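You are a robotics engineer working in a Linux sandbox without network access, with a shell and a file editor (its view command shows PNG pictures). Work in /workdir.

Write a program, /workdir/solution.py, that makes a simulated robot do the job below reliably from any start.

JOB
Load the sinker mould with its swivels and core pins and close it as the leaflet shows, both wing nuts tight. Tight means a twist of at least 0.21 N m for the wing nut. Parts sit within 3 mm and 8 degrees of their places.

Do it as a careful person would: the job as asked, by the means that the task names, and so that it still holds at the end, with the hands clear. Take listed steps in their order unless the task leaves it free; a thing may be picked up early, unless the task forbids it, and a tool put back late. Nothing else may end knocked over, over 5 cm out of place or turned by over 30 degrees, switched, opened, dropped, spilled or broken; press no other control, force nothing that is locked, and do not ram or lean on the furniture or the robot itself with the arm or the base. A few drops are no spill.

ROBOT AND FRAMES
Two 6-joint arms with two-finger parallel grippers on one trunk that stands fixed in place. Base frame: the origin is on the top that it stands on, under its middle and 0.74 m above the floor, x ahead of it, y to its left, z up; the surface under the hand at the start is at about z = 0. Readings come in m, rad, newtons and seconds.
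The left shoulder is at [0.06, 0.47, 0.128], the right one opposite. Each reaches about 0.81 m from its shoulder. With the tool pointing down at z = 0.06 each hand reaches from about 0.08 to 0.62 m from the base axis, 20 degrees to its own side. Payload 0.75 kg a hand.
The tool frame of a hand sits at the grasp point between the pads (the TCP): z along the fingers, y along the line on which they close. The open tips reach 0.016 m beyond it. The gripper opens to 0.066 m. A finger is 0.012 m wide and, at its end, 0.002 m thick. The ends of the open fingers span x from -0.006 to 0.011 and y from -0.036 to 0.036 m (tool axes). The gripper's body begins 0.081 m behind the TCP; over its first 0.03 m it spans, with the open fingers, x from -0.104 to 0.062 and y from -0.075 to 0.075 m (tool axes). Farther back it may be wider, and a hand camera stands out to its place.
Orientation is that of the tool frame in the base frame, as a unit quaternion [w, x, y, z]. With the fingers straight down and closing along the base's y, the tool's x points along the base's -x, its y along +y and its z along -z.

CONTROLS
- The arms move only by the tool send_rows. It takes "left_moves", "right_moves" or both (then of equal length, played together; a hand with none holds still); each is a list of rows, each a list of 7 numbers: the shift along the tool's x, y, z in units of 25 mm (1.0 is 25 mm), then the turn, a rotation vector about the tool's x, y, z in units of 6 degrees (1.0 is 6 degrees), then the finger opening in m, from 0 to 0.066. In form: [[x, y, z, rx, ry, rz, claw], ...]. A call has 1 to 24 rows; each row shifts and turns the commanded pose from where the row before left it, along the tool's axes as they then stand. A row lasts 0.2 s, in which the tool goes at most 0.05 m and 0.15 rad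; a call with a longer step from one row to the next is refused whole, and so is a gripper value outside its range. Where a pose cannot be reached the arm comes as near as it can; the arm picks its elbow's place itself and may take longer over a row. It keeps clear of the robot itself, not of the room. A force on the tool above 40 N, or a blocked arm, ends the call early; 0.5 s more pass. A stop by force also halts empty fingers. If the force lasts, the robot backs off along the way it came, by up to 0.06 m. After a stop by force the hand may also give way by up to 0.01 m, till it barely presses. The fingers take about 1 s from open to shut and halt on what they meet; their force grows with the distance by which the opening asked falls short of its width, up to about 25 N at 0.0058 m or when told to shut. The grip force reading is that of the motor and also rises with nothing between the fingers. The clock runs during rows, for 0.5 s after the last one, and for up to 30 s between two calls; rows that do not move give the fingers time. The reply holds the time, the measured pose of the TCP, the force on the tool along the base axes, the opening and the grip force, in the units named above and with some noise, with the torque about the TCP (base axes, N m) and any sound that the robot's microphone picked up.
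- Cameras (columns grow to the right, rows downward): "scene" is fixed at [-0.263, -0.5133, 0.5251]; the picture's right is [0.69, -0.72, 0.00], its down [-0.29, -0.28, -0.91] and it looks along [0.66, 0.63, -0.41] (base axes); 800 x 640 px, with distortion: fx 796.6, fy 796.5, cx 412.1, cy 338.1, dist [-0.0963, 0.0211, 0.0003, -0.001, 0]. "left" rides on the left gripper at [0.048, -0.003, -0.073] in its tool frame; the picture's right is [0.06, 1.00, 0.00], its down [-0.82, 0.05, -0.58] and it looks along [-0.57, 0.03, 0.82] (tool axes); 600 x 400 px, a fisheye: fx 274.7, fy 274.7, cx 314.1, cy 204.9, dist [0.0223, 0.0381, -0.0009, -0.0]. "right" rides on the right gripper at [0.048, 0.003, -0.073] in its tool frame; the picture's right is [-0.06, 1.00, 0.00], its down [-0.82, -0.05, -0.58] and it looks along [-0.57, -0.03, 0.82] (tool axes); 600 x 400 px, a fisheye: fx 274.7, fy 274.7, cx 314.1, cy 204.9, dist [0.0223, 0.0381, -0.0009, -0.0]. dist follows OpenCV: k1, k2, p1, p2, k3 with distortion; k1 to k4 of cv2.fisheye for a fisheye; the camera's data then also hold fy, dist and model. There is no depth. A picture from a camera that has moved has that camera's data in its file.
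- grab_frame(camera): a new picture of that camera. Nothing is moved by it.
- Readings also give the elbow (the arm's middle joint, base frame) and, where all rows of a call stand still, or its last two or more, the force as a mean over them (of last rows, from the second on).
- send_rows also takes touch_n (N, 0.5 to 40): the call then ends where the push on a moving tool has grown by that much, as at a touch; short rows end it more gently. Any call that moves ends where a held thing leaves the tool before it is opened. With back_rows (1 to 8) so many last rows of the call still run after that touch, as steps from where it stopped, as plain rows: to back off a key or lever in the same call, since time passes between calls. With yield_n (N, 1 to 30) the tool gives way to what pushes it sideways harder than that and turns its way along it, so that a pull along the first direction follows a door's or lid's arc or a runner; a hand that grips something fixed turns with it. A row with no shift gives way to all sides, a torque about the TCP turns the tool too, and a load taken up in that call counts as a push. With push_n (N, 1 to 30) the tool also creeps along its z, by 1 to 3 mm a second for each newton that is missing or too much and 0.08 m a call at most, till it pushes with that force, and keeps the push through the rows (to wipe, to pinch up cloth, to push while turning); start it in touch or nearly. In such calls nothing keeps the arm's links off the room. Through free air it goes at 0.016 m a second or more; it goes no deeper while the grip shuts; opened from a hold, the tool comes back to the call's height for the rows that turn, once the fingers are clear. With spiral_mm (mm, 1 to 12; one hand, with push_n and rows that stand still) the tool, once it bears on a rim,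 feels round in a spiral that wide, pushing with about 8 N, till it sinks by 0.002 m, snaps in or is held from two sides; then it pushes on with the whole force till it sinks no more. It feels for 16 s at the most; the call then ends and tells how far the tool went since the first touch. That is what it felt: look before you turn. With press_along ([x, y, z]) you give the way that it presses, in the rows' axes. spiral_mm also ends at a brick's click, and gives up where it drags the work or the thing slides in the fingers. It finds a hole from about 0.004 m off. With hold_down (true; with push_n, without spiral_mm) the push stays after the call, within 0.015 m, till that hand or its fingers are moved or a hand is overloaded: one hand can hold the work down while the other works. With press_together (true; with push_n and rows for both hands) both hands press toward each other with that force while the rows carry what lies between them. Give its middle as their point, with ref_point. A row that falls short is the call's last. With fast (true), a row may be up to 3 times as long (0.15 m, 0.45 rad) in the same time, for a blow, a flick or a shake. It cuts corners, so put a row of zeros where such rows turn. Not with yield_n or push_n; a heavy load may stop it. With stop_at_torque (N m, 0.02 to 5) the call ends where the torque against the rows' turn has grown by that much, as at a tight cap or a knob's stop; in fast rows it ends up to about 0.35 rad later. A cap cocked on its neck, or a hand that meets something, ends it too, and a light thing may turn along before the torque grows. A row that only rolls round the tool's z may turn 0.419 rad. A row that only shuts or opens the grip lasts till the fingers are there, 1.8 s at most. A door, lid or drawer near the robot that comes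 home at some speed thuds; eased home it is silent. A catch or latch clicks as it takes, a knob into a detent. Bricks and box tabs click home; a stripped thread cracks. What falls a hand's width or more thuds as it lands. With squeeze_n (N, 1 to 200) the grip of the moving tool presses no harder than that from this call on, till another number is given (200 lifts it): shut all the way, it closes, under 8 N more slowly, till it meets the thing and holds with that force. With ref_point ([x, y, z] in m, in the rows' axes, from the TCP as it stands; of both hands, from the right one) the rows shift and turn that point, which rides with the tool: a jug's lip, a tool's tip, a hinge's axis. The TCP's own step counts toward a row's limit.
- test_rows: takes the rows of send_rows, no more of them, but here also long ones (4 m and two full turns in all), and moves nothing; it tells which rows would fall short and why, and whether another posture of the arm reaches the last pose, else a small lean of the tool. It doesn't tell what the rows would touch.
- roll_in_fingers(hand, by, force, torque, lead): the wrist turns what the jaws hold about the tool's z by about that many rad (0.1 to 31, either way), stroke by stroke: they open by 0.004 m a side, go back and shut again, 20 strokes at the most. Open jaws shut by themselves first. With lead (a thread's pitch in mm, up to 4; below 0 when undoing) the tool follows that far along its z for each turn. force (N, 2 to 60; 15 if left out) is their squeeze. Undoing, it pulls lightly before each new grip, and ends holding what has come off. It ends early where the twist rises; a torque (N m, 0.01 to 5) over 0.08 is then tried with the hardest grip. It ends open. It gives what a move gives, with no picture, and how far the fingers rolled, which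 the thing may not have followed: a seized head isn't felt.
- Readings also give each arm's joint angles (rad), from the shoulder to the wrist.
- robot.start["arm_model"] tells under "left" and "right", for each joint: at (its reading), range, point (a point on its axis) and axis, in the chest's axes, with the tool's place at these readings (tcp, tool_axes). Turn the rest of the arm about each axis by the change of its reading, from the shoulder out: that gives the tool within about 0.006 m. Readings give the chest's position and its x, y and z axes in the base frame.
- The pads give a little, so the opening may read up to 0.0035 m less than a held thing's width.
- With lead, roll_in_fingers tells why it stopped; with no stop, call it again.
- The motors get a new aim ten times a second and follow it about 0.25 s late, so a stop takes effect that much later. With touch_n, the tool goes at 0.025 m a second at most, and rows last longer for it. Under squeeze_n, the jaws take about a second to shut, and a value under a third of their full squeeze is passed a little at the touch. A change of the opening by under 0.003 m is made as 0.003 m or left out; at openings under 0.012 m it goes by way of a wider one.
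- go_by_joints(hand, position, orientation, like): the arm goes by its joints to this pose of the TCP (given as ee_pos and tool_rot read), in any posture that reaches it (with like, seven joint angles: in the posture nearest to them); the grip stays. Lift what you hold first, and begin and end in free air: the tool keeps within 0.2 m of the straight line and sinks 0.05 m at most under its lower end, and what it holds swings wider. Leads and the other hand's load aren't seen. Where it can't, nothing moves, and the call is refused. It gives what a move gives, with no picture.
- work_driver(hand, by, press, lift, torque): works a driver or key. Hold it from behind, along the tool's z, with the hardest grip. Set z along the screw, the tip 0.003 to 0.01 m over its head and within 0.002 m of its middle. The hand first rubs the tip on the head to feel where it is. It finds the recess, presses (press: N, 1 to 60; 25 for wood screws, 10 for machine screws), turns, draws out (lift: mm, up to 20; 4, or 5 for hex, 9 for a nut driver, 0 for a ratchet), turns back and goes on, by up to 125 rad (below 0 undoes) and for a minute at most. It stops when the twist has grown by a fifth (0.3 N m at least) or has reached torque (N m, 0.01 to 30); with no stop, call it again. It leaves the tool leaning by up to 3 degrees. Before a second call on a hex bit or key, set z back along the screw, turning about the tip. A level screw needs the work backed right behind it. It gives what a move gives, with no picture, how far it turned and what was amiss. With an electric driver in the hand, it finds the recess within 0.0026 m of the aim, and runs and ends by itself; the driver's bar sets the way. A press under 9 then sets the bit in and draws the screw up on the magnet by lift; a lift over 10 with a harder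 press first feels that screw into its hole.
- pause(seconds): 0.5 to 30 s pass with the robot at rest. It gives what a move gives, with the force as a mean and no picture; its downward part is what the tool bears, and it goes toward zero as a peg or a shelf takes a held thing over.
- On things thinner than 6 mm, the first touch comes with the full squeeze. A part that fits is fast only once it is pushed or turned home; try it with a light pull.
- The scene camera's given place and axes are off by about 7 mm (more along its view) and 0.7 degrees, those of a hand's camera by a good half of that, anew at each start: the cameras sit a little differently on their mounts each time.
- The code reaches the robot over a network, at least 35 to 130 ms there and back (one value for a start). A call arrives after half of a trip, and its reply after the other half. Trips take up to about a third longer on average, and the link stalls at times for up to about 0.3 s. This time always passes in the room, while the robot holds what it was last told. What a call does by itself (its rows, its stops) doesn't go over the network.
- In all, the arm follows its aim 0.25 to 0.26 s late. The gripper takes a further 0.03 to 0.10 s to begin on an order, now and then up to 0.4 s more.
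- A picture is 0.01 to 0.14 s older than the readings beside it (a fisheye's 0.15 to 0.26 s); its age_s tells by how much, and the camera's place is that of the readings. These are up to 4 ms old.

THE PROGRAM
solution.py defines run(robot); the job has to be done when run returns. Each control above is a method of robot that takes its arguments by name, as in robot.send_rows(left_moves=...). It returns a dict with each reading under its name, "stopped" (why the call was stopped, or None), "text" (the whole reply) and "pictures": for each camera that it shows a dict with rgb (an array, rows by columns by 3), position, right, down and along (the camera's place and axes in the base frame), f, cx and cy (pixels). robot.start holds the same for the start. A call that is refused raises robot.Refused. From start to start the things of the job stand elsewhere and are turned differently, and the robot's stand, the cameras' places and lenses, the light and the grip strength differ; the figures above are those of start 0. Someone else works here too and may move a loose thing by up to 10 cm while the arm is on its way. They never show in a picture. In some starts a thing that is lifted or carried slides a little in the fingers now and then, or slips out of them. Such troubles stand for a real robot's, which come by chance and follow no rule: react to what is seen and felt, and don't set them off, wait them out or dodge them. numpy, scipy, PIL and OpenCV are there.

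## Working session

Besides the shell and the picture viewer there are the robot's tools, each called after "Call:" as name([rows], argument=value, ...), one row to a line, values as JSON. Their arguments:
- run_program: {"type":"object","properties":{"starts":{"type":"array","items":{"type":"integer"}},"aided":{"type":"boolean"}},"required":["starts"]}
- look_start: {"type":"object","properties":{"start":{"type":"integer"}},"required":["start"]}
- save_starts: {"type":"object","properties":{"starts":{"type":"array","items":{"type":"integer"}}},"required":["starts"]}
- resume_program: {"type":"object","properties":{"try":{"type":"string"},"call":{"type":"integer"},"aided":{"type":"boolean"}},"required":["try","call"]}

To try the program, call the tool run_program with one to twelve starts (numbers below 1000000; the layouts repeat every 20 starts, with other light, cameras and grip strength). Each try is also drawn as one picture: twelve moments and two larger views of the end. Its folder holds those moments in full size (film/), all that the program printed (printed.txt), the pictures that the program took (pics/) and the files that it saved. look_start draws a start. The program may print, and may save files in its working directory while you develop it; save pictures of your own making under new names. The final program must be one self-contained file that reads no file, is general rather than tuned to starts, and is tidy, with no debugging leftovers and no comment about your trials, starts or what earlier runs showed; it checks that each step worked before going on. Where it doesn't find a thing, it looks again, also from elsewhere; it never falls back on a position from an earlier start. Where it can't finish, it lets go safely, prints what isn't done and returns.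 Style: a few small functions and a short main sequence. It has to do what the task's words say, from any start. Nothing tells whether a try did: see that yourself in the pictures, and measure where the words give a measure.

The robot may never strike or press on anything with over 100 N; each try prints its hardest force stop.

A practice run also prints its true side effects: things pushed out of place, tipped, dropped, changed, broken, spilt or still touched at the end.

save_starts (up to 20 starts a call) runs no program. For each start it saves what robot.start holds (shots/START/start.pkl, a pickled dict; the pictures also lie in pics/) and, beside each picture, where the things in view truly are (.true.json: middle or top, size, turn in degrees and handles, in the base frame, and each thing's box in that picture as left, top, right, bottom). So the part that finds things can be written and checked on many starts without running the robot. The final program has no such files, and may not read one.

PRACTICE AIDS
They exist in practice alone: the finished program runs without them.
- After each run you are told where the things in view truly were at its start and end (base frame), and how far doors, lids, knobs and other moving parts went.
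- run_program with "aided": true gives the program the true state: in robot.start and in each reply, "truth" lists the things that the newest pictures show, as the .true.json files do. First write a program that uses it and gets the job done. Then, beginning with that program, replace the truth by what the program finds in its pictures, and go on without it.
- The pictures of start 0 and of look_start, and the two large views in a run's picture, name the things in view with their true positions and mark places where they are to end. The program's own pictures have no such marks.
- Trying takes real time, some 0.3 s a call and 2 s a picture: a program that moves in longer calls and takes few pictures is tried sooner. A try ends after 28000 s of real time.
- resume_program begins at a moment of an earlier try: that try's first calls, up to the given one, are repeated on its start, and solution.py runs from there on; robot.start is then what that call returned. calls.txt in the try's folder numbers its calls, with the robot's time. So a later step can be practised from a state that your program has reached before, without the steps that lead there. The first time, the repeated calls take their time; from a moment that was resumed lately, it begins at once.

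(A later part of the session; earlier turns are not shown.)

```bash
cd /workdir/runs/016_start1 && grep -v "glide\|travel\|refit lower\|bearings" log.txt | sed -e 's/  */ /g' -e 's/moved \[[^]]*\]//' -e 's/ F \[.*//' | grep -v " look " | cut -c1-260 | tail -n +7
```

```text
 20 ===== dowel 0.00 left [3.40 0.00 18.60 | 0.0 180.0 0.0] False [-75. -20. 31.5]
 23 grip (17.0,) -> 17.0 force 0.1
 24 refit part share 0.13  at [ 85.31 289.64 34.5 ] z [-0.01 -0.01 1. ]
 26 refit part share 0.66  at [ 85.58 289.4 34.48] z [-0.01 -0.01 1. ]
 37 settle to [ 85.53 289.34 42.48] miss [-0.12 -0.18 -0. ] ang 0.43 True
 38 grip (0, 200) -> 6.7 force 33.0
 40 refit part share 0.58  at [ 85.41 289.75 34.29] z [ 0.05 -0.03 1. ]
 42 refit part share 0.67  at [ 81.34 291.64 59. ] z [ 0.09 -0.05 0.99]
 44 refit part share 0.77  at [-71.19 -22.74 64.43] z [-0.02 0.02 1. ]
 46 refit part share 0.77  at [-74.92 -22.39 43.68] z [-0.01 0.02 1. ]
 55 settle to [-75.04 -19.96 32.31] miss [0.31 0.3 0.48] ang 0.12 True
 56 refit part share 0.63  at [-74.8 -19.2 31.8] z [ 0. -0.01 1. ]
 57 grip (15.0,) -> 14.8 force 0.0
 60 refit part share 0.32  at [-74.4 -19.77 31.81] z [ 0.01 -0. 1. ]
 60 ===== dowel 0.23 right [3.40 0.00 18.60 | 0.0 180.0 0.0] True [ 67. -98. 37.5]
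 63 grip (17.0,) -> 17.0 force 0.1
 64 refit part share 0.72  at [-74.18 -19.75 31.79] z [ 0.02 -0. 1. ]
 66 refit part share 0.77  at [-74.3 -19.74 31.74] z [0.01 0.01 1. ]
 73 settle to [-74.19 -19.62 39.74] miss [-0.4 -0.61 0.45] ang 0.23 True
 74 grip (0, 200) -> 6.7 force 33.3
 76 refit part share 0.38  at [-75.01 -19.48 31.17] z [0.05 0.06 1. ]
 78 refit part share 0.44  at [-76.46 -22.29 53.73] z [0.08 0.11 0.99]
 80 refit part share 0.56  at [ 66.92 -95.42 73.54] z [ 0.01 -0.01 1. ]
 82 refit part share 0.60  at [ 68.43 -97.34 62.73] z [ 0.02 -0.01 1. ]
 85 settle to [ 66.89 -97.96 51.72] miss [ 0.57 0.05 -0.22] ang 0.32 True
 87 STOPPED send_rows stopped in row 24 (right hand): it sank and bears again, or is held from two sides; the commanded pose is now the measured one clock: 123.8
left_ee_pos: [0.4093, 0.4722, 0.2141]
left_tool_rot: [0.015, -0.002, 1.0, 0.01]
left_ft_force: [3.1, -0.1, 2.2]
left_mean force: [2.18, -0.4, 0.08]
left_wrist_torque: [0.03, 0.07, 0.05]
left_opening: 0.0148
left_grasp_force: 0.0
left_joint angles: [0.005, -0.052, 0.0, 1.679, -0.019, 1.485, 0.01]
left_elbow: [0.1038, 0.47, 0.431]
right_ee_pos: [0.4249, -0.0819, 0.0667]
right_tool_rot: 
 87 feel_in (6, 3) part at [ 66.3 -98.44 44.42] stopped in row 24 (right hand): it sank and bears again, or is held from two sides; the commanded pose is now the measured one ['clock: 123.8', "right joints allow a turn about the tool's z of: [2.094, -4.014]", 
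 88 refit part share 0.68  at [ 65.52 -97.94 44.3 ] z [ 0.04 -0.04 1. ]
 89 grip (15.0,) -> 14.8 force 0.2
 92 refit part share 0.43  at [ 66.47 -98.09 44.29] z [ 0.04 -0.06 1. ]
 92 ===== dowel 0.14 left [4.27 0.00 18.27 | -0.0 -175.0 -0.0] True [67. 98. 37.5]
 95 grip (17.0,) -> 17.8 force 0.0
 96 refit part share 0.32  at [ 84.82 330.21 34.5 ] z [-0.01 0.02 1. ]
 98 refit part share 0.30  at [ 84.61 330.12 34.48] z [-0.02 0.03 1. ]
 103 settle to [ 84.44 330.4 42.47] miss [0.43 0.26 0.41] ang 0.25 True
 104 grip (0, 200) -> 6.7 force 32.8
 106 refit part share 0.49  at [ 84.7 330.9 34.14] z [-0.01 0.03 1. ]
 108 refit part share 0.49  at [ 81.34 331.75 58.84] z [0.02 0.01 1. ]
 110 refit part share 0.51  at [68.2 99.81 74.86] z [ 0.08 -0.02 1. ]
 112 refit part share 0.53  at [68.74 98.32 50.6 ] z [ 0.03 -0.01 1. ]
 133 settle to [67.21 97.67 51.47] miss [ 0.03 -0.36 -0.62] ang 0.33 True
 135 STOPPED send_rows stopped in row 24 (left hand): it sank and bears again, or is held from two sides; the commanded pose is now the measured one clock: 189.0
left_ee_pos: [0.4253, 0.1035, 0.061]
left_tool_rot: [0.029, 0.001, 0.999, -0.019]
left_ft_force: [-2.3, 2.6, -0.9]
left_mean force: [0.67, 1.32, 8.44]
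left_wrist_torque: [-0.05, -0.1, 0.02]
left_opening: 0.0067
left_grasp_force: 33.0
left_joint angles: [0.792, 0.588, 0.0, 1.269, -0.014, 1.218, 0.794]
left_elbow: [0.212, 0.3159, 0.345]
right_ee_pos: [0.4073, -0.4733, 0.2181]
right_tool
 135 feel_in (6, 3) part at [64.51 99.14 40.8 ] stopped in row 24 (left hand): it sank and bears again, or is held from two sides; the commanded pose is now the measured one ['clock: 189.0', "left joints allow a turn about the tool's z of: [3.84, -2.269]", 'th
 136 refit part share 0.39  at [64.51 98.72 40.7 ] z [ 0.05 -0.02 1. ]
 137 grip (15.0,) -> 14.8 force 0.1
 140 refit part share 0.63  at [64.14 98.75 40.72] z [ 0.04 -0.04 1. ]
 140 ===== swivel 0.34 left [-3.40 0.00 10.60 | 180.0 0.0 0.0] True [11.7 14. 36. ]
 142 grip (18.5,) -> 18.9 force 0.0
 143 refit part share 0.91  at [-85.1 164.98 30.31] z [-0. 0. 1.]
 145 refit part share 0.83  at [-85.05 164.94 30.32] z [-0. -0. 1.]
 149 settle to [-85.05 164.94 30.32] miss [ 0.32 -0.01 0.22] ang 0.86 True
 150 grip (0, 12.0) -> 8.5 force 16.1
 152 refit part share 0.74  at [-84.95 164.21 30.29] z [-0.04 0.02 1. ]
 154 refit part share 0.87  at [-87.72 167.17 57.19] z [ 0. -0. 1.]
 156 refit part share 0.94  at [12.39 19.17 67.07] z [-0. 0.01 1. ]
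 158 refit part share 0.91  at [15.22 13.34 53.35] z [-0.01 0.03 1. ]
 171 settle to [11.45 14.01 36.47] miss [-0.26 0.53 -0.06] ang 2.29 True
 172 refit part share 0.86  at [11.75 14.54 36.66] z [-0.07 0.03 1. ]
 173 grip (16.5,) -> 16.3 force 0.0
 176 refit part share 0.88  at [11.19 14.52 36.66] z [-0.07 0.03 1. ]
 176 ===== swivel 0.20 left [-3.40 0.00 10.60 | 180.0 0.0 0.0] True [11.7 42. 36. ]
 178 grip (18.5,) -> 19.2 force 0.1
 179 refit part share 0.93  at [-85.06 210.02 30.35] z [-0.01 0. 1. ]
 181 refit part share 0.90  at [-85.04 209.99 30.4 ] z [-0.01 0.01 1. ]
 184 settle to [-85.04 209.99 30.4 ] miss [ 0.1 -0.45 0.43] ang 0.56 True
 185 grip (0, 12.0) -> 8.1 force 22.3
 187 refit part share 0.66  at [-85.32 210.87 30.42] z [-0.01 0. 1. ]
 189 refit part share 0.85  at [-87.99 213.72 58.93] z [ 0. -0.01 1. ]
 191 refit part share 0.97  at [12.09 45.92 66.27] z [0. 0.01 1. ]
 193 refit part share 0.86  at [13.18 41.67 49.12] z [0. 0.01 1. ]
 219 settle to [11.02 42.05 36.43] miss [-1.49 1.78 -5.77] ang 5.02 False
 220 refit part share 0.10  at [10.21 44.49 29.96] z [-0.05 0.05 1. ]
 221 grip (16.5,) -> 16.6 force 0.0
 224 refit part share 0.52  at [ 9.7 44.97 29.94] z [-0.05 0.05 1. ]
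 224 ===== swivel 0.47 left [-3.40 0.00 10.60 | 180.0 0.0 0.0] True [11.7 70. 36. ]
 226 grip (18.5,) -> 17.0 force 0.1
 227 refit part share 0.98  at [-84.99 255.07 30.35] z [-0.01 -0. 1. ]
 229 refit part share 0.83  at [-85.03 255.09 30.36] z [-0.01 0.01 1. ]
 239 settle to [-85.03 255.09 30.36] miss [ 0.21 -0.02 -0.57] ang 0.43 True
 240 grip (0, 12.0) -> 8.1 force 21.1
 242 refit part share 0.72  at [-85.04 255.45 30.6 ] z [-0.02 0.03 1. ]
 244 refit part share 0.93  at [-88.14 258.12 59.09] z [0.01 0.02 1. ]
 247 refit part share 0.91  at [12.08 71.7 65.08] z [-0.03 0.01 1. ]
 249 refit part share 0.82  at [10.92 68.31 51.05] z [-0.02 0.01 1. ]
 275 settle to [10.85 69.79 36.36] miss [ 0.86 0.29 -0.94] ang 3.19 False
 276 refit part share 0.36  at [11. 70.15 36.03] z [-0.08 0.03 1. ]
 277 grip (16.5,) -> 16.3 force 0.1
 280 refit part share 0.51  at [10.5 70.25 36.05] z [-0.08 0.04 1. ]
 280 ===== core pin 0.26 right [5.40 0.00 10.60 | 0.0 180.0 0.0] True [ 8.8 -14. 38. ]
 284 grip (21.0,) -> 20.7 force 0.0
 285 refit part share 0.71  at [ -98.65 -165.61 31.2 ] z [-0. 0. 1.]
 287 refit part share 0.60  at [ -99.17 -165.61 31.23] z [-0. 0. 1.]
 290 settle to [ -97.17 -165.62 31.24] miss [ 0.03 0.51 -0.03] ang 0.52 True
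 291 grip (0, 20) -> 10.7 force 16.6
 293 refit part share 0.55  at [ -99.31 -164.72 31.06] z [-0.01 0. 1. ]
 295 refit part share 0.60  at [-101.07 -165.93 56.25] z [0. 0.02 1. ]
 297 refit part share 0.57  at [ 5.3 -12.56 66.99] z [ 0. -0.17 0.99]
 299 refit part share 0.51  at [ 9.45 -8.89 53.57] z [-0.01 -0.19 0.98]
 325 settle to [ 8.69 -13.97 38.51] miss [-0.39 -1.24 -1.78] ang 1.03 False
 326 refit part share 0.58  at [ 9.15 -14.63 36.33] z [-0.11 -0.18 0.98]
 327 grip (19.0,) -> 18.9 force 0.5
 330 refit part share 0.73  at [ 8.89 -14.89 36.11] z [-0.08 -0.18 0.98]
 330 ===== core pin 0.09 right [5.40 0.00 10.60 | 0.0 180.0 0.0] True [ 8.8 -42. 38. ]
 332 grip (21.0,) -> 21.8 force 0.0
 333 refit part share 0.73  at [ -98.37 -209.91 31.19] z [-0.01 -0. 1. ]
 335 refit part share 0.75  at [ -98.39 -209.61 31.17] z [-0.01 -0. 1. ]
 339 settle to [ -96.39 -209.61 31.18] miss [-0.49 0.39 -0.07] ang 0.54 True
 340 grip (0, 20) -> 10.7 force 17.4
 342 refit part share 0.55  at [ -97.69 -209.69 30.29] z [-0.01 -0. 1. ]
 344 refit part share 0.62  at [-100.79 -212.16 57.04] z [-0. 0.02 1. ]
 346 refit part share 0.65  at [ 10.54 -46.46 70.98] z [-0. -0. 1.]
 348 refit part share 0.66  at [ 13.64 -41.89 54.22] z [-0.01 -0.01 1. ]
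 356 settle to [ 9.6 -42.12 38.58] miss [-0.55 0.04 -0.33] ang 0.26 True
 357 refit part share 0.66  at [ 8.82 -42. 37.27] z [-0.01 0. 1. ]
 358 grip (19.0,) -> 18.9 force 0.0
 361 refit part share 0.40  at [ 8.41 -42.54 37.28] z [-0.01 0. 1. ]
 361 ===== core pin 0.30 right [-1.40 0.00 10.60 | 180.0 0.0 0.0] True [ 8.8 -70. 38. ]
 364 grip (21.0,) -> 21.8 force 0.1
 365 refit part share 0.79  at [ -96.98 -254.8 31.31] z [ 0.01 -0. 1. ]
 367 refit part share 0.74  at [ -96.8 -254.62 31.24] z [ 0.01 -0. 1. ]
 371 settle to [ -94.8 -254.65 31.21] miss [ 0.27 0.23 -0.44] ang 0.65 True
 372 grip (0, 20) -> 10.7 force 18.6
 374 refit part share 0.68  at [ -96.7 -254.59 30.92] z [0.04 0. 1. ]
 376 refit part share 0.43  at [ -98.86 -256.85 60.55] z [0.01 0.02 1. ]
 378 refit part share 0.41  at [ 12.35 -71.37 75.96] z [-0.05 -0.02 1. ]
 380 refit part share 0.64  at [ 9.18 -67.91 54.8 ] z [ 0.01 -0.02 1. ]
 406 settle to [ 9.69 -70.27 38.17] miss [ 0.77 -0.19 -0.91] ang 0.18 False
 407 refit part share 0.84  at [ 9.36 -70.92 35.76] z [-0.07 0. 1. ]
 408 grip (19.0,) -> 18.9 force 0.0
 411 refit part share 0.82  at [ 8.71 -70.75 35.93] z [-0.02 0. 1. ]
 411 ===== upper half 0.38 left [26.90 -0.90 36.43 | 61.7 148.9 -10.9] True [42. 0. 38.]
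 415 grip (26.6,) -> 26.3 force 0.0
 416 refit part share 0.82  at [ 2.39 254.8 25.08] z [-0.01 0. 1. ]
 418 refit part share 0.79  at [ 2.69 254.78 24.55] z [-0.03 0.01 1. ]
 444 settle to [ 29.21 253.74 50.58] miss [ 1.46 -1.03 2.91] ang 0.36 False
 445 grip (0, 200) -> 17.4 force 33.0
 447 refit part share 0.57  at [ 3.24 254.65 24.12] z [-0.05 0.02 1. ]
 449 refit part share 0.67  at [ -1.86 256.5 46.86] z [-0.04 0.01 1. ]
 451 refit part share 0.67  at [ 41.44 3.85 103.91] z [ 0.01 -0.01 1. ]
 453 refit part share 0.64  at [43.59 2.23 89.03] z [ 0.01 -0. 1. ]
 479 settle to [41.48 -0.13 80.37] miss [-0.01 0.25 0.53] ang 0.59 False
 481 STOPPED send_rows stopped in row 24 (left hand): it sank and bears again, or is held from two sides; the commanded pose is now the measured one clock: 568.1
left_ee_pos: [0.4285, 0.0007, 0.0987]
left_tool_rot: [0.166, 0.369, 0.912, -0.068]
left_ft_force: [1.9, -2.4, 1.0]
left_mean force: [0.33, 0.45, 4.61]
left_wrist_torque: [-0.2, 0.15, -0.09]
left_opening: 0.0174
left_grasp_force: 33.1
left_joint angles: [0.923, 0.656, 0.0, 1.063, -0.061, 1.068, 0.175]
left_elbow: [0.1989, 0.2861, 0.3288]
right_ee_pos: [0.4039, -0.4749, 0.2185]
right_to
 481 feel_in (6, 3) part at [42.8 -1.79 56.51] stopped in row 24 (left hand): it sank and bears again, or is held from two sides; the commanded pose is now the measured one ['clock: 568.1', "left joints allow a turn about the tool's z of: [3.142, -2.793]", 'th
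 482 refit part share 0.63  at [42.16 -0.88 57.26] z [-0.01 0.02 1. ]
 483 grip (24.6,) -> 24.4 force 0.1
 486 refit part share 0.15  at [41.33 -0.4 57.34] z [-0.02 0.01 1. ]
 486 ===== sprue plate inf left [0.00 13.72 17.42 | 104.1 104.1 -37.9] True [42. 0. 52.]
 488 grip (35.0,) -> 35.5 force 0.0
 489 refit part share 0.00  at [ 95. -255. 26.] z [0. 0. 1.]
 491 refit part share 0.00  at [ 95. -255. 26.] z [0. 0. 1.]
 517 settle to [ 95. -245.49 33.11] miss [-47.91 84.86 1.59] ang 2.04 False
 518 grip (0, 200) -> 0.0 force 23.7
 520 refit part share 0.00  at [ 44.95 -254.41 25.51] z [-0. 0. 1.]
 522 refit part share 0.00  at [ 39.63 -250.72 46.66] z [-0.01 0.03 1. ]
 524 refit part share 0.04  at [41.16 1.1 99.16] z [-0.01 0.06 1. ]
 526 refit part share 0.16  at [48.86 1.77 89.2 ] z [-0.06 0.05 1. ]
 552 settle to [42.04 -0.08 80.63] miss [1.97 2.26 3.35] ang 2.78 False
 554 feel_in (6, 3) part at [57.92 -1.71 58.79] None ['clock: 659.6', "left joints allow a turn about the tool's z of: [1.222, -4.712]", 'the left tool went since the first touch: [0.0023, -0.0001, -0.0003]']
 555 refit part share 0.00  at [59.22 -1.72 59.22] z [-0.03 0.08 1. ]
 556 grip (33.0,) -> 32.2 force 0.0
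 559 refit part share 0.00  at [59.24 -2.14 59.24] z [-0.02 0.07 1. ]
```

```bash
cd /workdir && ls -la . src dev runs && wc -l src/*.py
```

```text
.:
total 96
drwxr-xr-x  8 agent agent  4096 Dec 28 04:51 .
drwxr-xr-x 22 root  root   4096 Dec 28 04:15 ..
-rw-r--r--  1 agent agent   316 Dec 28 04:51 build.py
drwxr-xr-x  2 agent agent  4096 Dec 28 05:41 dev
drwxr-xr-x  2 agent agent  4096 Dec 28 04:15 pics
drwxr-xr-x 22 agent agent  4096 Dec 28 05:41 runs
drwxr-xr-x 22 agent agent  4096 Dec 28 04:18 shots
-rw-r--r--  1 agent agent 56178 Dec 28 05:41 solution.py
drwxr-xr-x  2 agent agent  4096 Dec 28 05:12 src
drwxr-xr-x  3 agent agent  4096 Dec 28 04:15 start0

dev:
total 155180
drwxr-xr-x 2 agent agent      4096 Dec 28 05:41 .
drwxr-xr-x 8 agent agent      4096 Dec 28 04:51 ..
-rw-r--r-- 1 agent agent    529751 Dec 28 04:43 armdata.pkl
-rw-r--r-- 1 agent agent      2845 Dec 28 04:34 ba.py
-rw-r--r-- 1 agent agent      2674 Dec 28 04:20 base0.py
-rw-r--r-- 1 agent agent      3608 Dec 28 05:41 dbg.py
-rw-r--r-- 1 agent agent      2250 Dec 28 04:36 fing.py
-rw-r--r-- 1 agent agent      1187 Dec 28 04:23 kin.py
-rw-r--r-- 1 agent agent       570 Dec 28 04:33 m0.py
-rw-r--r-- 1 agent agent      3568 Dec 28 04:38 m1.py
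-rw-r--r-- 1 agent agent      1027 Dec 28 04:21 mont.py
-rw-r--r-- 1 agent agent       840 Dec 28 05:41 plantest.py
-rw-r--r-- 1 agent agent      1331 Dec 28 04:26 plot.py
-rw-r--r-- 1 agent agent       422 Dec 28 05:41 t1.py
-rw-r--r-- 1 agent agent      2952 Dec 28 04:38 tools.py
-rw-r--r-- 1 agent agent 158290994 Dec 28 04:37 views.pkl
-rw-r--r-- 1 agent agent       746 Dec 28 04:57 x1.py
-rw-r--r-- 1 agent agent      1064 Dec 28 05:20 x2.py
-rw-r--r-- 1 agent agent      1230 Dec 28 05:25 x3.py
-rw-r--r-- 1 agent agent       590 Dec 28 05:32 x4.py
-rw-r--r-- 1 agent agent       800 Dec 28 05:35 x5.py

runs:
total 88
drwxr-xr-x 22 agent agent 4096 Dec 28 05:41 .
drwxr-xr-x  8 agent agent 4096 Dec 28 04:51 ..
drwxr-xr-x  3 agent agent 4096 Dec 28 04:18 002_start1
drwxr-xr-x  4 agent agent 4096 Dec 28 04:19 003_start14
drwxr-xr-x  4 agent agent 4096 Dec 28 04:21 004_start14
drwxr-xr-x  4 agent agent 4096 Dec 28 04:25 005_start14
drwxr-xr-x  4 agent agent 4096 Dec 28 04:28 006_start1
drwxr-xr-x  4 agent agent 4096 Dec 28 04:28 006_start14
drwxr-xr-x  4 agent agent 4096 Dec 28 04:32 007_start0
drwxr-xr-x  4 agent agent 4096 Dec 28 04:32 007_start13
drwxr-xr-x  4 agent agent 4096 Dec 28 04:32 007_start14
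drwxr-xr-x  4 agent agent 4096 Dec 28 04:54 008_start0
drwxr-xr-x  4 agent agent 4096 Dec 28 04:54 008_start1
drwxr-xr-x  4 agent agent 4096 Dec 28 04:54 008_start13
drwxr-xr-x  4 agent agent 4096 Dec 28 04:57 009_start1
drwxr-xr-x  4 agent agent 4096 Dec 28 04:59 010_start1
drwxr-xr-x  4 agent agent 4096 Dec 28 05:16 011_start1
drwxr-xr-x  4 agent agent 4096 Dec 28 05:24 012_start1
drwxr-xr-x  4 agent agent 4096 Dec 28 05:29 013_start1
drwxr-xr-x  4 agent agent 4096 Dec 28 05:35 014_start1
drwxr-xr-x  4 agent agent 4096 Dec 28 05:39 015_start1
drwxr-xr-x  4 agent agent 4096 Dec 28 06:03 016_start1

src:
total 76
drwxr-xr-x 2 agent agent 4096 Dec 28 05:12 .
drwxr-xr-x 8 agent agent 4096 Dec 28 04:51 ..
-rw-r--r-- 1 agent agent 6412 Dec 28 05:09 10_geom.py
-rw-r--r-- 1 agent agent 5173 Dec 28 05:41 20_shapes.py
-rw-r--r-- 1 agent agent 3958 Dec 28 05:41 25_kinds.py
-rw-r--r-- 1 agent agent 9916 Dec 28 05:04 30_vision.py
-rw-r--r-- 1 agent agent 3160 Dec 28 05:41 35_terrain.py
-rw-r--r-- 1 agent agent 3154 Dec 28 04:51 40_kinematics.py
-rw-r--r-- 1 agent agent 5316 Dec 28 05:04 45_gauge.py
-rw-r--r-- 1 agent agent 5133 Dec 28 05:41 50_arm.py
-rw-r--r-- 1 agent agent 7449 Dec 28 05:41 60_cell.py
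-rw-r--r-- 1 agent agent 2456 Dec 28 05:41 70_moves.py
  162 src/10_geom.py
  122 src/20_shapes.py
   85 src/25_kinds.py
  185 src/30_vision.py
   57 src/35_terrain.py
   66 src/40_kinematics.py
   97 src/45_gauge.py
  112 src/50_arm.py
  151 src/60_cell.py
   66 src/70_moves.py
 1103 total
```

```bash
cd /workdir && cat src/00*.py src/10_geom.py src/20_shapes.py src/25_kinds.py
```

```text
from dataclasses import dataclass

import cv2
import numpy as np
from scipy.spatial import ConvexHull
from scipy.spatial.transform import Rotation

# ------------------------------------------------------------------ geometry
# Lengths are in mm and poses are 4 x 4 matrices throughout.

X, Y, Z = np.eye(3)


def unit(v):
    v = np.asarray(v, float)
    return v / (np.linalg.norm(v, axis=-1, keepdims=True) + 1e-12)


def pose(position=(0, 0, 0), axes=np.eye(3)):
    T = np.eye(4)
    T[:3, :3], T[:3, 3] = axes, position
    return T


def shift(x=0.0, y=0.0, z=0.0):
    return pose((x, y, z))


def turn(axis, degrees):
    return pose(axes=cv2.Rodrigues(unit(axis) * np.radians(degrees))[0])


def twist(v):
    """The pose that shifts by v[:3] and turns by the rotation vector v[3:]."""
    return pose(v[:3], cv2.Rodrigues(np.array(v[3:], float))[0])


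def twists(vs):
    T = np.tile(np.eye(4), (len(vs), 1, 1))
    T[:, :3, :3], T[:, :3, 3] = Rotation.from_rotvec(vs[:, 3:]).as_matrix(), vs[:, :3]
    return T


def untwist(T):
    return np.r_[T[:3, 3], Rotation.from_matrix(T[:3, :3]).as_rotvec()]


def inv(T):
    return pose(-T[:3, :3].T @ T[:3, 3], T[:3, :3].T)


def apply(T, points):
    return np.asarray(points, float) @ T[:3, :3].T + T[:3, 3]


def angle(a, b):
    return np.degrees(np.arccos(np.clip(unit(a) @ unit(b), -1, 1)))


def difference(A, B):
    """How far two poses are apart, in mm and in degrees."""
    v = untwist(inv(A) @ B)
    return np.linalg.norm(v[:3]), np.degrees(np.linalg.norm(v[3:]))


def across(axis):
    """Two unit vectors that make a right-handed frame with axis."""
    u = unit(np.cross(axis, X if abs(axis[0]) < 0.9 else Y))
    return u, np.cross(axis, u)


class Shape:
    """A rigid thing: convex solids that hide what is behind them, and the edges it shows."""

    SPACING = 1.5

    def __init__(self):
        self.hulls, self.skins, self.cones = [], [], []
        self.points, self.tangents = np.zeros((0, 3)), np.zeros((0, 3))

    def hull(self, corners):
        corners = np.asarray(corners, float)
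        hull = ConvexHull(corners)
        planes = np.unique(hull.equations.round(6), axis=0)
        middle = (corners.min(0) + corners.max(0)) / 2
        self.hulls.append((planes, middle, np.linalg.norm(corners - middle, axis=1).max()))
        pairs = np.unique(np.sort(hull.simplices[:, [[0, 1], [1, 2], [2, 0]]].reshape(-1, 2)), axis=0)
        self.skins.append(np.unique(np.vstack([np.linspace(a, b, 2 + int(np.linalg.norm(b - a) / 12))
                                               for a, b in corners[pairs]]), axis=0))
        return self

    def edge(self, points, tangents):
        self.points = np.vstack([self.points, points])
        self.tangents = np.vstack([self.tangents, np.broadcast_to(unit(tangents), np.shape(points))])

    def path(self, corners, closed=False):
        corners = np.asarray(corners, float)
        ends = np.roll(corners, -1, 0) if closed else corners[1:]
        for a, b in zip(corners, ends):
            length = np.linalg.norm(b - a)
            n = max(1, round(length / (self.SPACING + length / 150)))
            self.edge(a + np.outer((np.arange(n) + 0.5) / n, b - a), b - a)
        return self

    def ring(self, middle, radius, axis=Z):
        u, v = across(axis)
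        a = np.linspace(0, 2 * np.pi, max(12, round(2 * np.pi * radius / self.SPACING)), False)[:, None]
        self.edge(np.asarray(middle) + radius * (np.cos(a) * u + np.sin(a) * v), np.cos(a) * v - np.sin(a) * u)
        return self

    def box(self, xs, ys, zs, foot=True):
        low, high = ([(xs[i], ys[j], z) for i, j in ((0, 0), (1, 0), (1, 1), (0, 1))] for z in zs)
        self.path(high, closed=True)
        if foot:
            self.path(low, closed=True)
        for a, b in zip(low, high):
            self.path([a, b])
        return self.hull(low + high)

    def lathe(self, origin, axis, profile, rims=(0, -1)):
        """A convex solid of revolution; profile lists (place along the axis, radius)."""
        origin, (u, v) = np.asarray(origin, float), across(axis)
        a = np.linspace(0, 2 * np.pi, 14, False)[:, None]
        self.hull(np.vstack([origin + s * axis + r * (np.cos(a) * u + np.sin(a) * v) for s, r in profile]))
        for i in rims:
            self.ring(origin + profile[i][0] * axis, profile[i][1], axis)
        for (s0, r0), (s1, r1) in zip(profile, profile[1:]):
            n = max(1, round((s1 - s0) / self.SPACING))
            for k in (np.arange(n) + 0.5) / n:
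                self.cones.append(np.r_[origin + (s0 + k * (s1 - s0)) * axis, axis,
                                        r0 + k * (r1 - r0), (r1 - r0) / (s1 - s0)])
        return self

    def edges(self, eye):
        """Points and tangents of the sharp edges and of the round outlines seen from eye."""
        if not self.cones:
            return self.points, self.tangents
        cones = np.array(self.cones)
        middle, axis, radius, slope = cones[:, :3], cones[:, 3:6], cones[:, 6:7], cones[:, 7:]
        height = ((eye - middle) * axis).sum(1, keepdims=True)
        out = eye - middle - height * axis
        cos = (radius + slope * height) / (np.linalg.norm(out, axis=1, keepdims=True) + 1e-9)
        ok = np.abs(cos[:, 0]) < 0.98
        side = np.sqrt(np.clip(1 - cos ** 2, 0, 1)) * np.cross(axis, unit(out))
        normals = [cos * unit(out) + sign * side for sign in (1, -1)]
        return (np.vstack([self.points] + [(middle + radius * n)[ok] for n in normals]),
                np.vstack([self.tangents] + [unit(axis + slope * n)[ok] for n in normals]))

    def hides(self, eye, points, margin=-0.15):
        """Which points are hidden from eye by this shape, grown by margin."""
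        rays = points - eye
        length = np.linalg.norm(rays, axis=1)
        hidden = np.zeros(len(points), bool)
        for planes, middle, radius in self.hulls:
            along = rays @ (middle - eye) / length
            reach = radius + max(margin, 0)
            near = np.flatnonzero(((middle - eye) @ (middle - eye) - along ** 2 < reach ** 2) & ~hidden)
            rate = rays[near] @ planes[:, :3].T
            t = (margin - planes[:, 3] - planes[:, :3] @ eye) / np.where(rate == 0, 1e-9, rate)
            enter = np.where(rate < 0, t, 0).max(1)
            hidden[near] = np.maximum(enter, 0) < np.minimum(np.where(rate >= 0, t, 1).min(1), 1)
        return hidden


# -------------------------------------------------------------------- shapes
# The board's frame has its origin on the table under the board's middle, x away from the robot.
# The lower half's frame is the board's when it sits in its stops; the other parts have their own.

BOARD_TOP, PARTING, STUD_TOP = 18.0, 38.0, 80.0
STUD_X, DOWEL_X, END_Y = 42.0, 67.0, 98.0
CAVITIES = (70.0, 42.0, 14.0)
RESTS = (165.0, 210.0, 255.0)
SIDES = (1, -1)


def make_board():
    s = Shape().box((-150, 150), (-380, 380), (0, 18))
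    for xs in ((-25.3, -13.9), (79.7, 91.5)):
        s.box(xs, (-24.8, 24.8), (18, 26))
        for side in SIDES:
            s.ring((np.mean(xs), 16 * side, 26), 2.9)
    for side in SIDES:
        s.box((8.2, 58), (112.9 * side, 124.3 * side), (18, 26))
        s.ring((17, 118.6 * side, 26), 2.9).ring((49, 118.6 * side, 26), 2.9)
        s.box((81, 109), (-259.6 + 70 * side, -250.4 + 70 * side), (18, 26))
        s.ring((85, 310 + 20 * side, 30), 5.3)
        for y in RESTS:
            s.box((-85 + 10.7 * side, -85 + 22.5 * side), (y - 8.8, y + 8.8), (18, 28.8))
            s.box((-84, -36), (2.3 * side - y, 4.5 * side - y), (28, 32.2), foot=False)
    for y in RESTS:
        s.box((-84, -36), (-y - 8.3, -y + 8.3), (18, 28))
    return s.box((72, 98), (272.5, 347.5), (18, 30))


def make_leaflet(half_width=210):
    """Origin: in the middle of its foot."""
    face = [(0, -half_width, 1), (0, half_width, 1), (154, half_width, 266), (154, -half_width, 266)]
    return Shape().path(face, closed=True).hull(face + [(190, y, 0) for y in (-half_width, half_width)])


def make_lower():
    s = Shape().box((20.9, 78.7), (-112, 112), (18, PARTING), foot=False).box((-13, 20.9), (-112, 112), (18, 24))
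    pocket = ((20.9, 6.3), (33.5, 6.3), (33.5, 2.5), (58, 8.1), (67.1, 6.9), (71.4, 2.9), (71.4, 0))
    groove = ((20.9, 2.2), (34.9, 2.2), (39, 5.9), (48, 8.4), (57.6, 5.9), (61.7, 2.2), (75, 2.2))
    for side in SIDES:
        s.lathe((STUD_X, END_Y * side, 0), Z, [(PARTING, 2.9), (STUD_TOP - 0.4, 2.9)])
        s.ring((DOWEL_X, END_Y * side, PARTING), 4.45)
        for y in CAVITIES:
            s.box((-12.8, 2.6), (y + 7.3 * side, y + 8.8 * side), (24, 38.5))
            s.path([(x, y + w * side, PARTING) for x, w in pocket])
            s.path([(x, w * side - y, PARTING) for x, w in groove])
    for y in CAVITIES:
        s.box((-12.8, 2.6), (y - 7.3, y + 7.3), (24, 34.4), foot=False)
    return s


def make_upper():
    """Origin: on its underside, midway between the stud holes."""
    s = Shape().box((-20.9, 36.8), (-112, 112), (0.3, 14)).lathe((26, 0, 0), Z, [(14, 8.8), (41.3, 8.8)])
    for side in SIDES:
        s.ring((0, END_Y * side, 14), 3.45).ring((DOWEL_X - STUD_X, END_Y * side, 14), 4.2)
        for y in CAVITIES:
            s.ring((0, y * side, 14), 2.1)
    return s


def make_plate():
    """Origin: in the middle of its underside."""
    s = Shape().box((-13, 13), (-112, 112), (0.3, 8))
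    for side in SIDES:
        s.ring((0, END_Y * side, 8), 3.4)
        for y in CAVITIES:
            s.ring((0, y * side, 8), 8.2)
    return s


def make_dowel():
    return Shape().lathe((0, 0, 0), Z, [(-13.3, 3.3), (-12.5, 4), (12.5, 4), (13.3, 3.3)])


def make_swivel():
    """Origin: in its middle, with x through both rings and z square to them."""
    s = Shape().lathe((0, 0, 0), X, [(-8.1, 2), (-4.5, 4.7), (4.5, 4.7), (8.1, 2)], rims=())
    for side in SIDES:
        s.ring((15 * side, 0, 0), 5.3).ring((15 * side, 0, 0), 3.7)
    return s


def make_pin():
    """Origin: in the middle of the handle, with x toward the rod's end."""
    s = Shape().lathe((0, 0, 0), X, [(-10.7, 5.8), (10.7, 5.8)])
    return s.lathe((0, 0, 0), X, [(10.7, 1.8), (65, 1.8)], rims=(-1,))


def make_nut():
    """Origin: in the middle of its foot, with x along the wings."""
    s = Shape().lathe((0, 0, 0), Z, [(0, 6.7), (9, 5.3)]).ring((0, 0, 0), 3.5).ring((0, 0, 9), 3.1)
    wing = ((6.7, 1.1), (11.8, 3.4), (15.3, 13.1), (14.6, 15.4), (12.4, 16.5), (9.8, 16.5), (5.2, 8.8))
    for side in SIDES:
        faces = [[(x * side, y, z) for x, z in wing] for y in (-1.2, 1.2)]
        s.path(faces[0]).path(faces[1]).hull(faces[0] + faces[1])
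    return s


def make_collar():
    return Shape().lathe((0, 0, 0), Z, [(-4.5, 7.7), (4.5, 7.7)]).ring((0, 0, -4.5), 3.6).ring((0, 0, 4.5), 3.6)


def make_finger(side):
    """One finger in the tool's frame, at an opening of zero."""
    m = np.array([1, side, 1])
    s = Shape().path(m * [(8.3, 0, 14.6), (-1.1, 0, 14.6), (-21.5, 5.72, -40.4)])
    s.path(m * [(8.3, 2, 14.6), (17, 20.9, -28.4)])
    s.hull(m * [(8.3, 0, 14.6), (-1.1, 0, 14.6), (8.3, 2, 14.6), (-1.1, 2, 14.6),
                (-27.5, 7.4, -56.5), (-27.5, 33, -56.5), (19.2, 5.7, -40.5), (19.2, 26.2, -40.5)])
    s.hull(m * [(10.5 + 12 * np.cos(a), y, -48.5 + 12 * np.sin(a)) for a in np.arange(0, 6.2, 0.52) for y in (6.5, 33)])
    return s.hull(m * [(x, y, z) for x in (-30, 12) for y in (6.5, 42) for z in (-56, -80)])


FINGERS = {side: make_finger(side) for side in SIDES}


def fingers_at(tool, opening):
    return [(FINGERS[side], tool @ shift(y=side * opening / 2)) for side in SIDES]


# --------------------------------------------------------------------- parts

PAD_X, TIP_Z = 3.4, 14.6


def pinch(point, closing, approach, depth):
    """The tool pose that has point between its pads, depth mm back from their tips."""
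    return pose(point, np.c_[np.cross(closing, approach), closing, approach]) @ shift(-PAD_X, 0, depth - TIP_Z)


def pinches(point, closing, approach, depth, pitches, rolls=(0,), sides=SIDES):
    """Grasps at point, pitched about the closing line and rolled about the line across it."""
    grasps = []
    for roll in rolls:
        for pitch in pitches:
            R = (turn(np.cross(closing, approach), roll) @ turn(closing, pitch))[:3, :3]
            grasps += [pinch(point, side * R @ closing, R @ approach, depth) for side in sides]
    return grasps


def turns(axis, count):
    return [turn(axis, 360 * k / count) for k in range(count)]


def products(first, second):
    return [A @ B for A in first for B in second]


@dataclass(eq=False)
class Kind:
    name: str
    shape: Shape
    width: float        # between the pads
    grasps: list        # tool poses in the part's frame
    alike: list         # motions that leave the part looking the same
    rests: list         # its poses on a level surface through the origin
    squeeze: float = 12.0
    weight: float = 0.0
    entry: float = 5.0  # how far above its goal it can first meet the mould


@dataclass(eq=False)
class Part:
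    kind: Kind
    pose: np.ndarray = None     # None while its place is not known
    goal: np.ndarray = None
    fitted: bool = False

    @property
    def thing(self):
        return self.kind.shape, self.pose


DOWEL = Kind("dowel", make_dowel(), 8.0,
             pinches((0, 0, 8.5), Y, -Z, 4.5, range(-40, 11, 5), sides=(1,)), products(turns(Z, 24), turns(X, 2)),
             [shift(z=13.5), shift(z=4) @ turn(Y, 90)], squeeze=200, entry=14)
SWIVEL = Kind("swivel", make_swivel(), 9.5, pinches((0, 0, 0), Y, -Z, 4, (0, 10, 20, 30), (-20, -10, 0, 10, 20)),
              products(turns(Z, 2), turns(X, 2)), [shift(z=4.7)], entry=3)
PIN = Kind("core pin", make_pin(), 12.0, pinches((2, 0, 0), Y, -Z, 4, (-30, -15, 0, 15, 30)), turns(X, 36),
           [shift(z=5.8)], squeeze=20, entry=3)
UPPER = Kind("upper half", make_upper(), 17.6,
             [T @ G for T in [shift(x=26) @ T for T in turns(Z, 24)] for G in pinches((0, 0, 30), Y, -Z, 9, (0, 10, 20, 30))],
             [np.eye(4)], [np.eye(4)], squeeze=200, weight=4.0, entry=42)
PLATE = Kind("sprue plate", make_plate(), 26.0,
             [G for y in (9, 12, 15, 20) for pitch in range(-40, 41, 10)
              for G in pinches((0, y, 4.5 + abs(pitch) / 20), X, -Z, 3.2, [pitch])],
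             turns(Z, 2), [np.eye(4)], squeeze=200, weight=1.5, entry=28)
COLLAR = Kind("collar", make_collar(), 15.6, pinches((0, 0, 0.8), Y, -Z, 3.5, range(0, 51, 10)),
              products(turns(Z, 24), turns(X, 2)), [shift(z=4.5), shift(z=7.7) @ turn(Y, 90)], entry=20)
NUT = Kind("wing nut", make_nut(), 30.6, pinches((0, 0, 13.3), X, -Z, 3, range(0, 181, 6)), turns(Z, 2),
           [np.eye(4), shift(z=9.0) @ turn(X, 118), shift(z=6.7) @ turn(X, 98)])


def make_parts():
    """The parts in the leaflet's order, at their places on the board, each with its goal."""
    studs = [(STUD_X, END_Y * side) for side in SIDES]
    return ([Part(DOWEL, shift(85, 310 + 20 * side, 34.5), shift(DOWEL_X, END_Y * side, 37.5)) for side in (-1, 1)]
            + [Part(SWIVEL, shift(-85, y, 30.3), shift(11.7, goal, 36)) for y, goal in zip(RESTS, CAVITIES[::-1])]
            + [Part(PIN, shift(-98.2, -y, 31.3), shift(8.8, -goal, 38)) for y, goal in zip(RESTS, CAVITIES[::-1])]
            + [Part(UPPER, shift(2, 255, 26), shift(STUD_X, 0, PARTING)),
               Part(PLATE, shift(95, -255, 26), shift(STUD_X, 0, 52))]
            + [Part(COLLAR, None, shift(*stud, 64.5)) for stud in studs]
            + [Part(NUT, None, shift(*stud, 69)) for stud in studs])cat: 'src/00*.py': No such file or directory
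```

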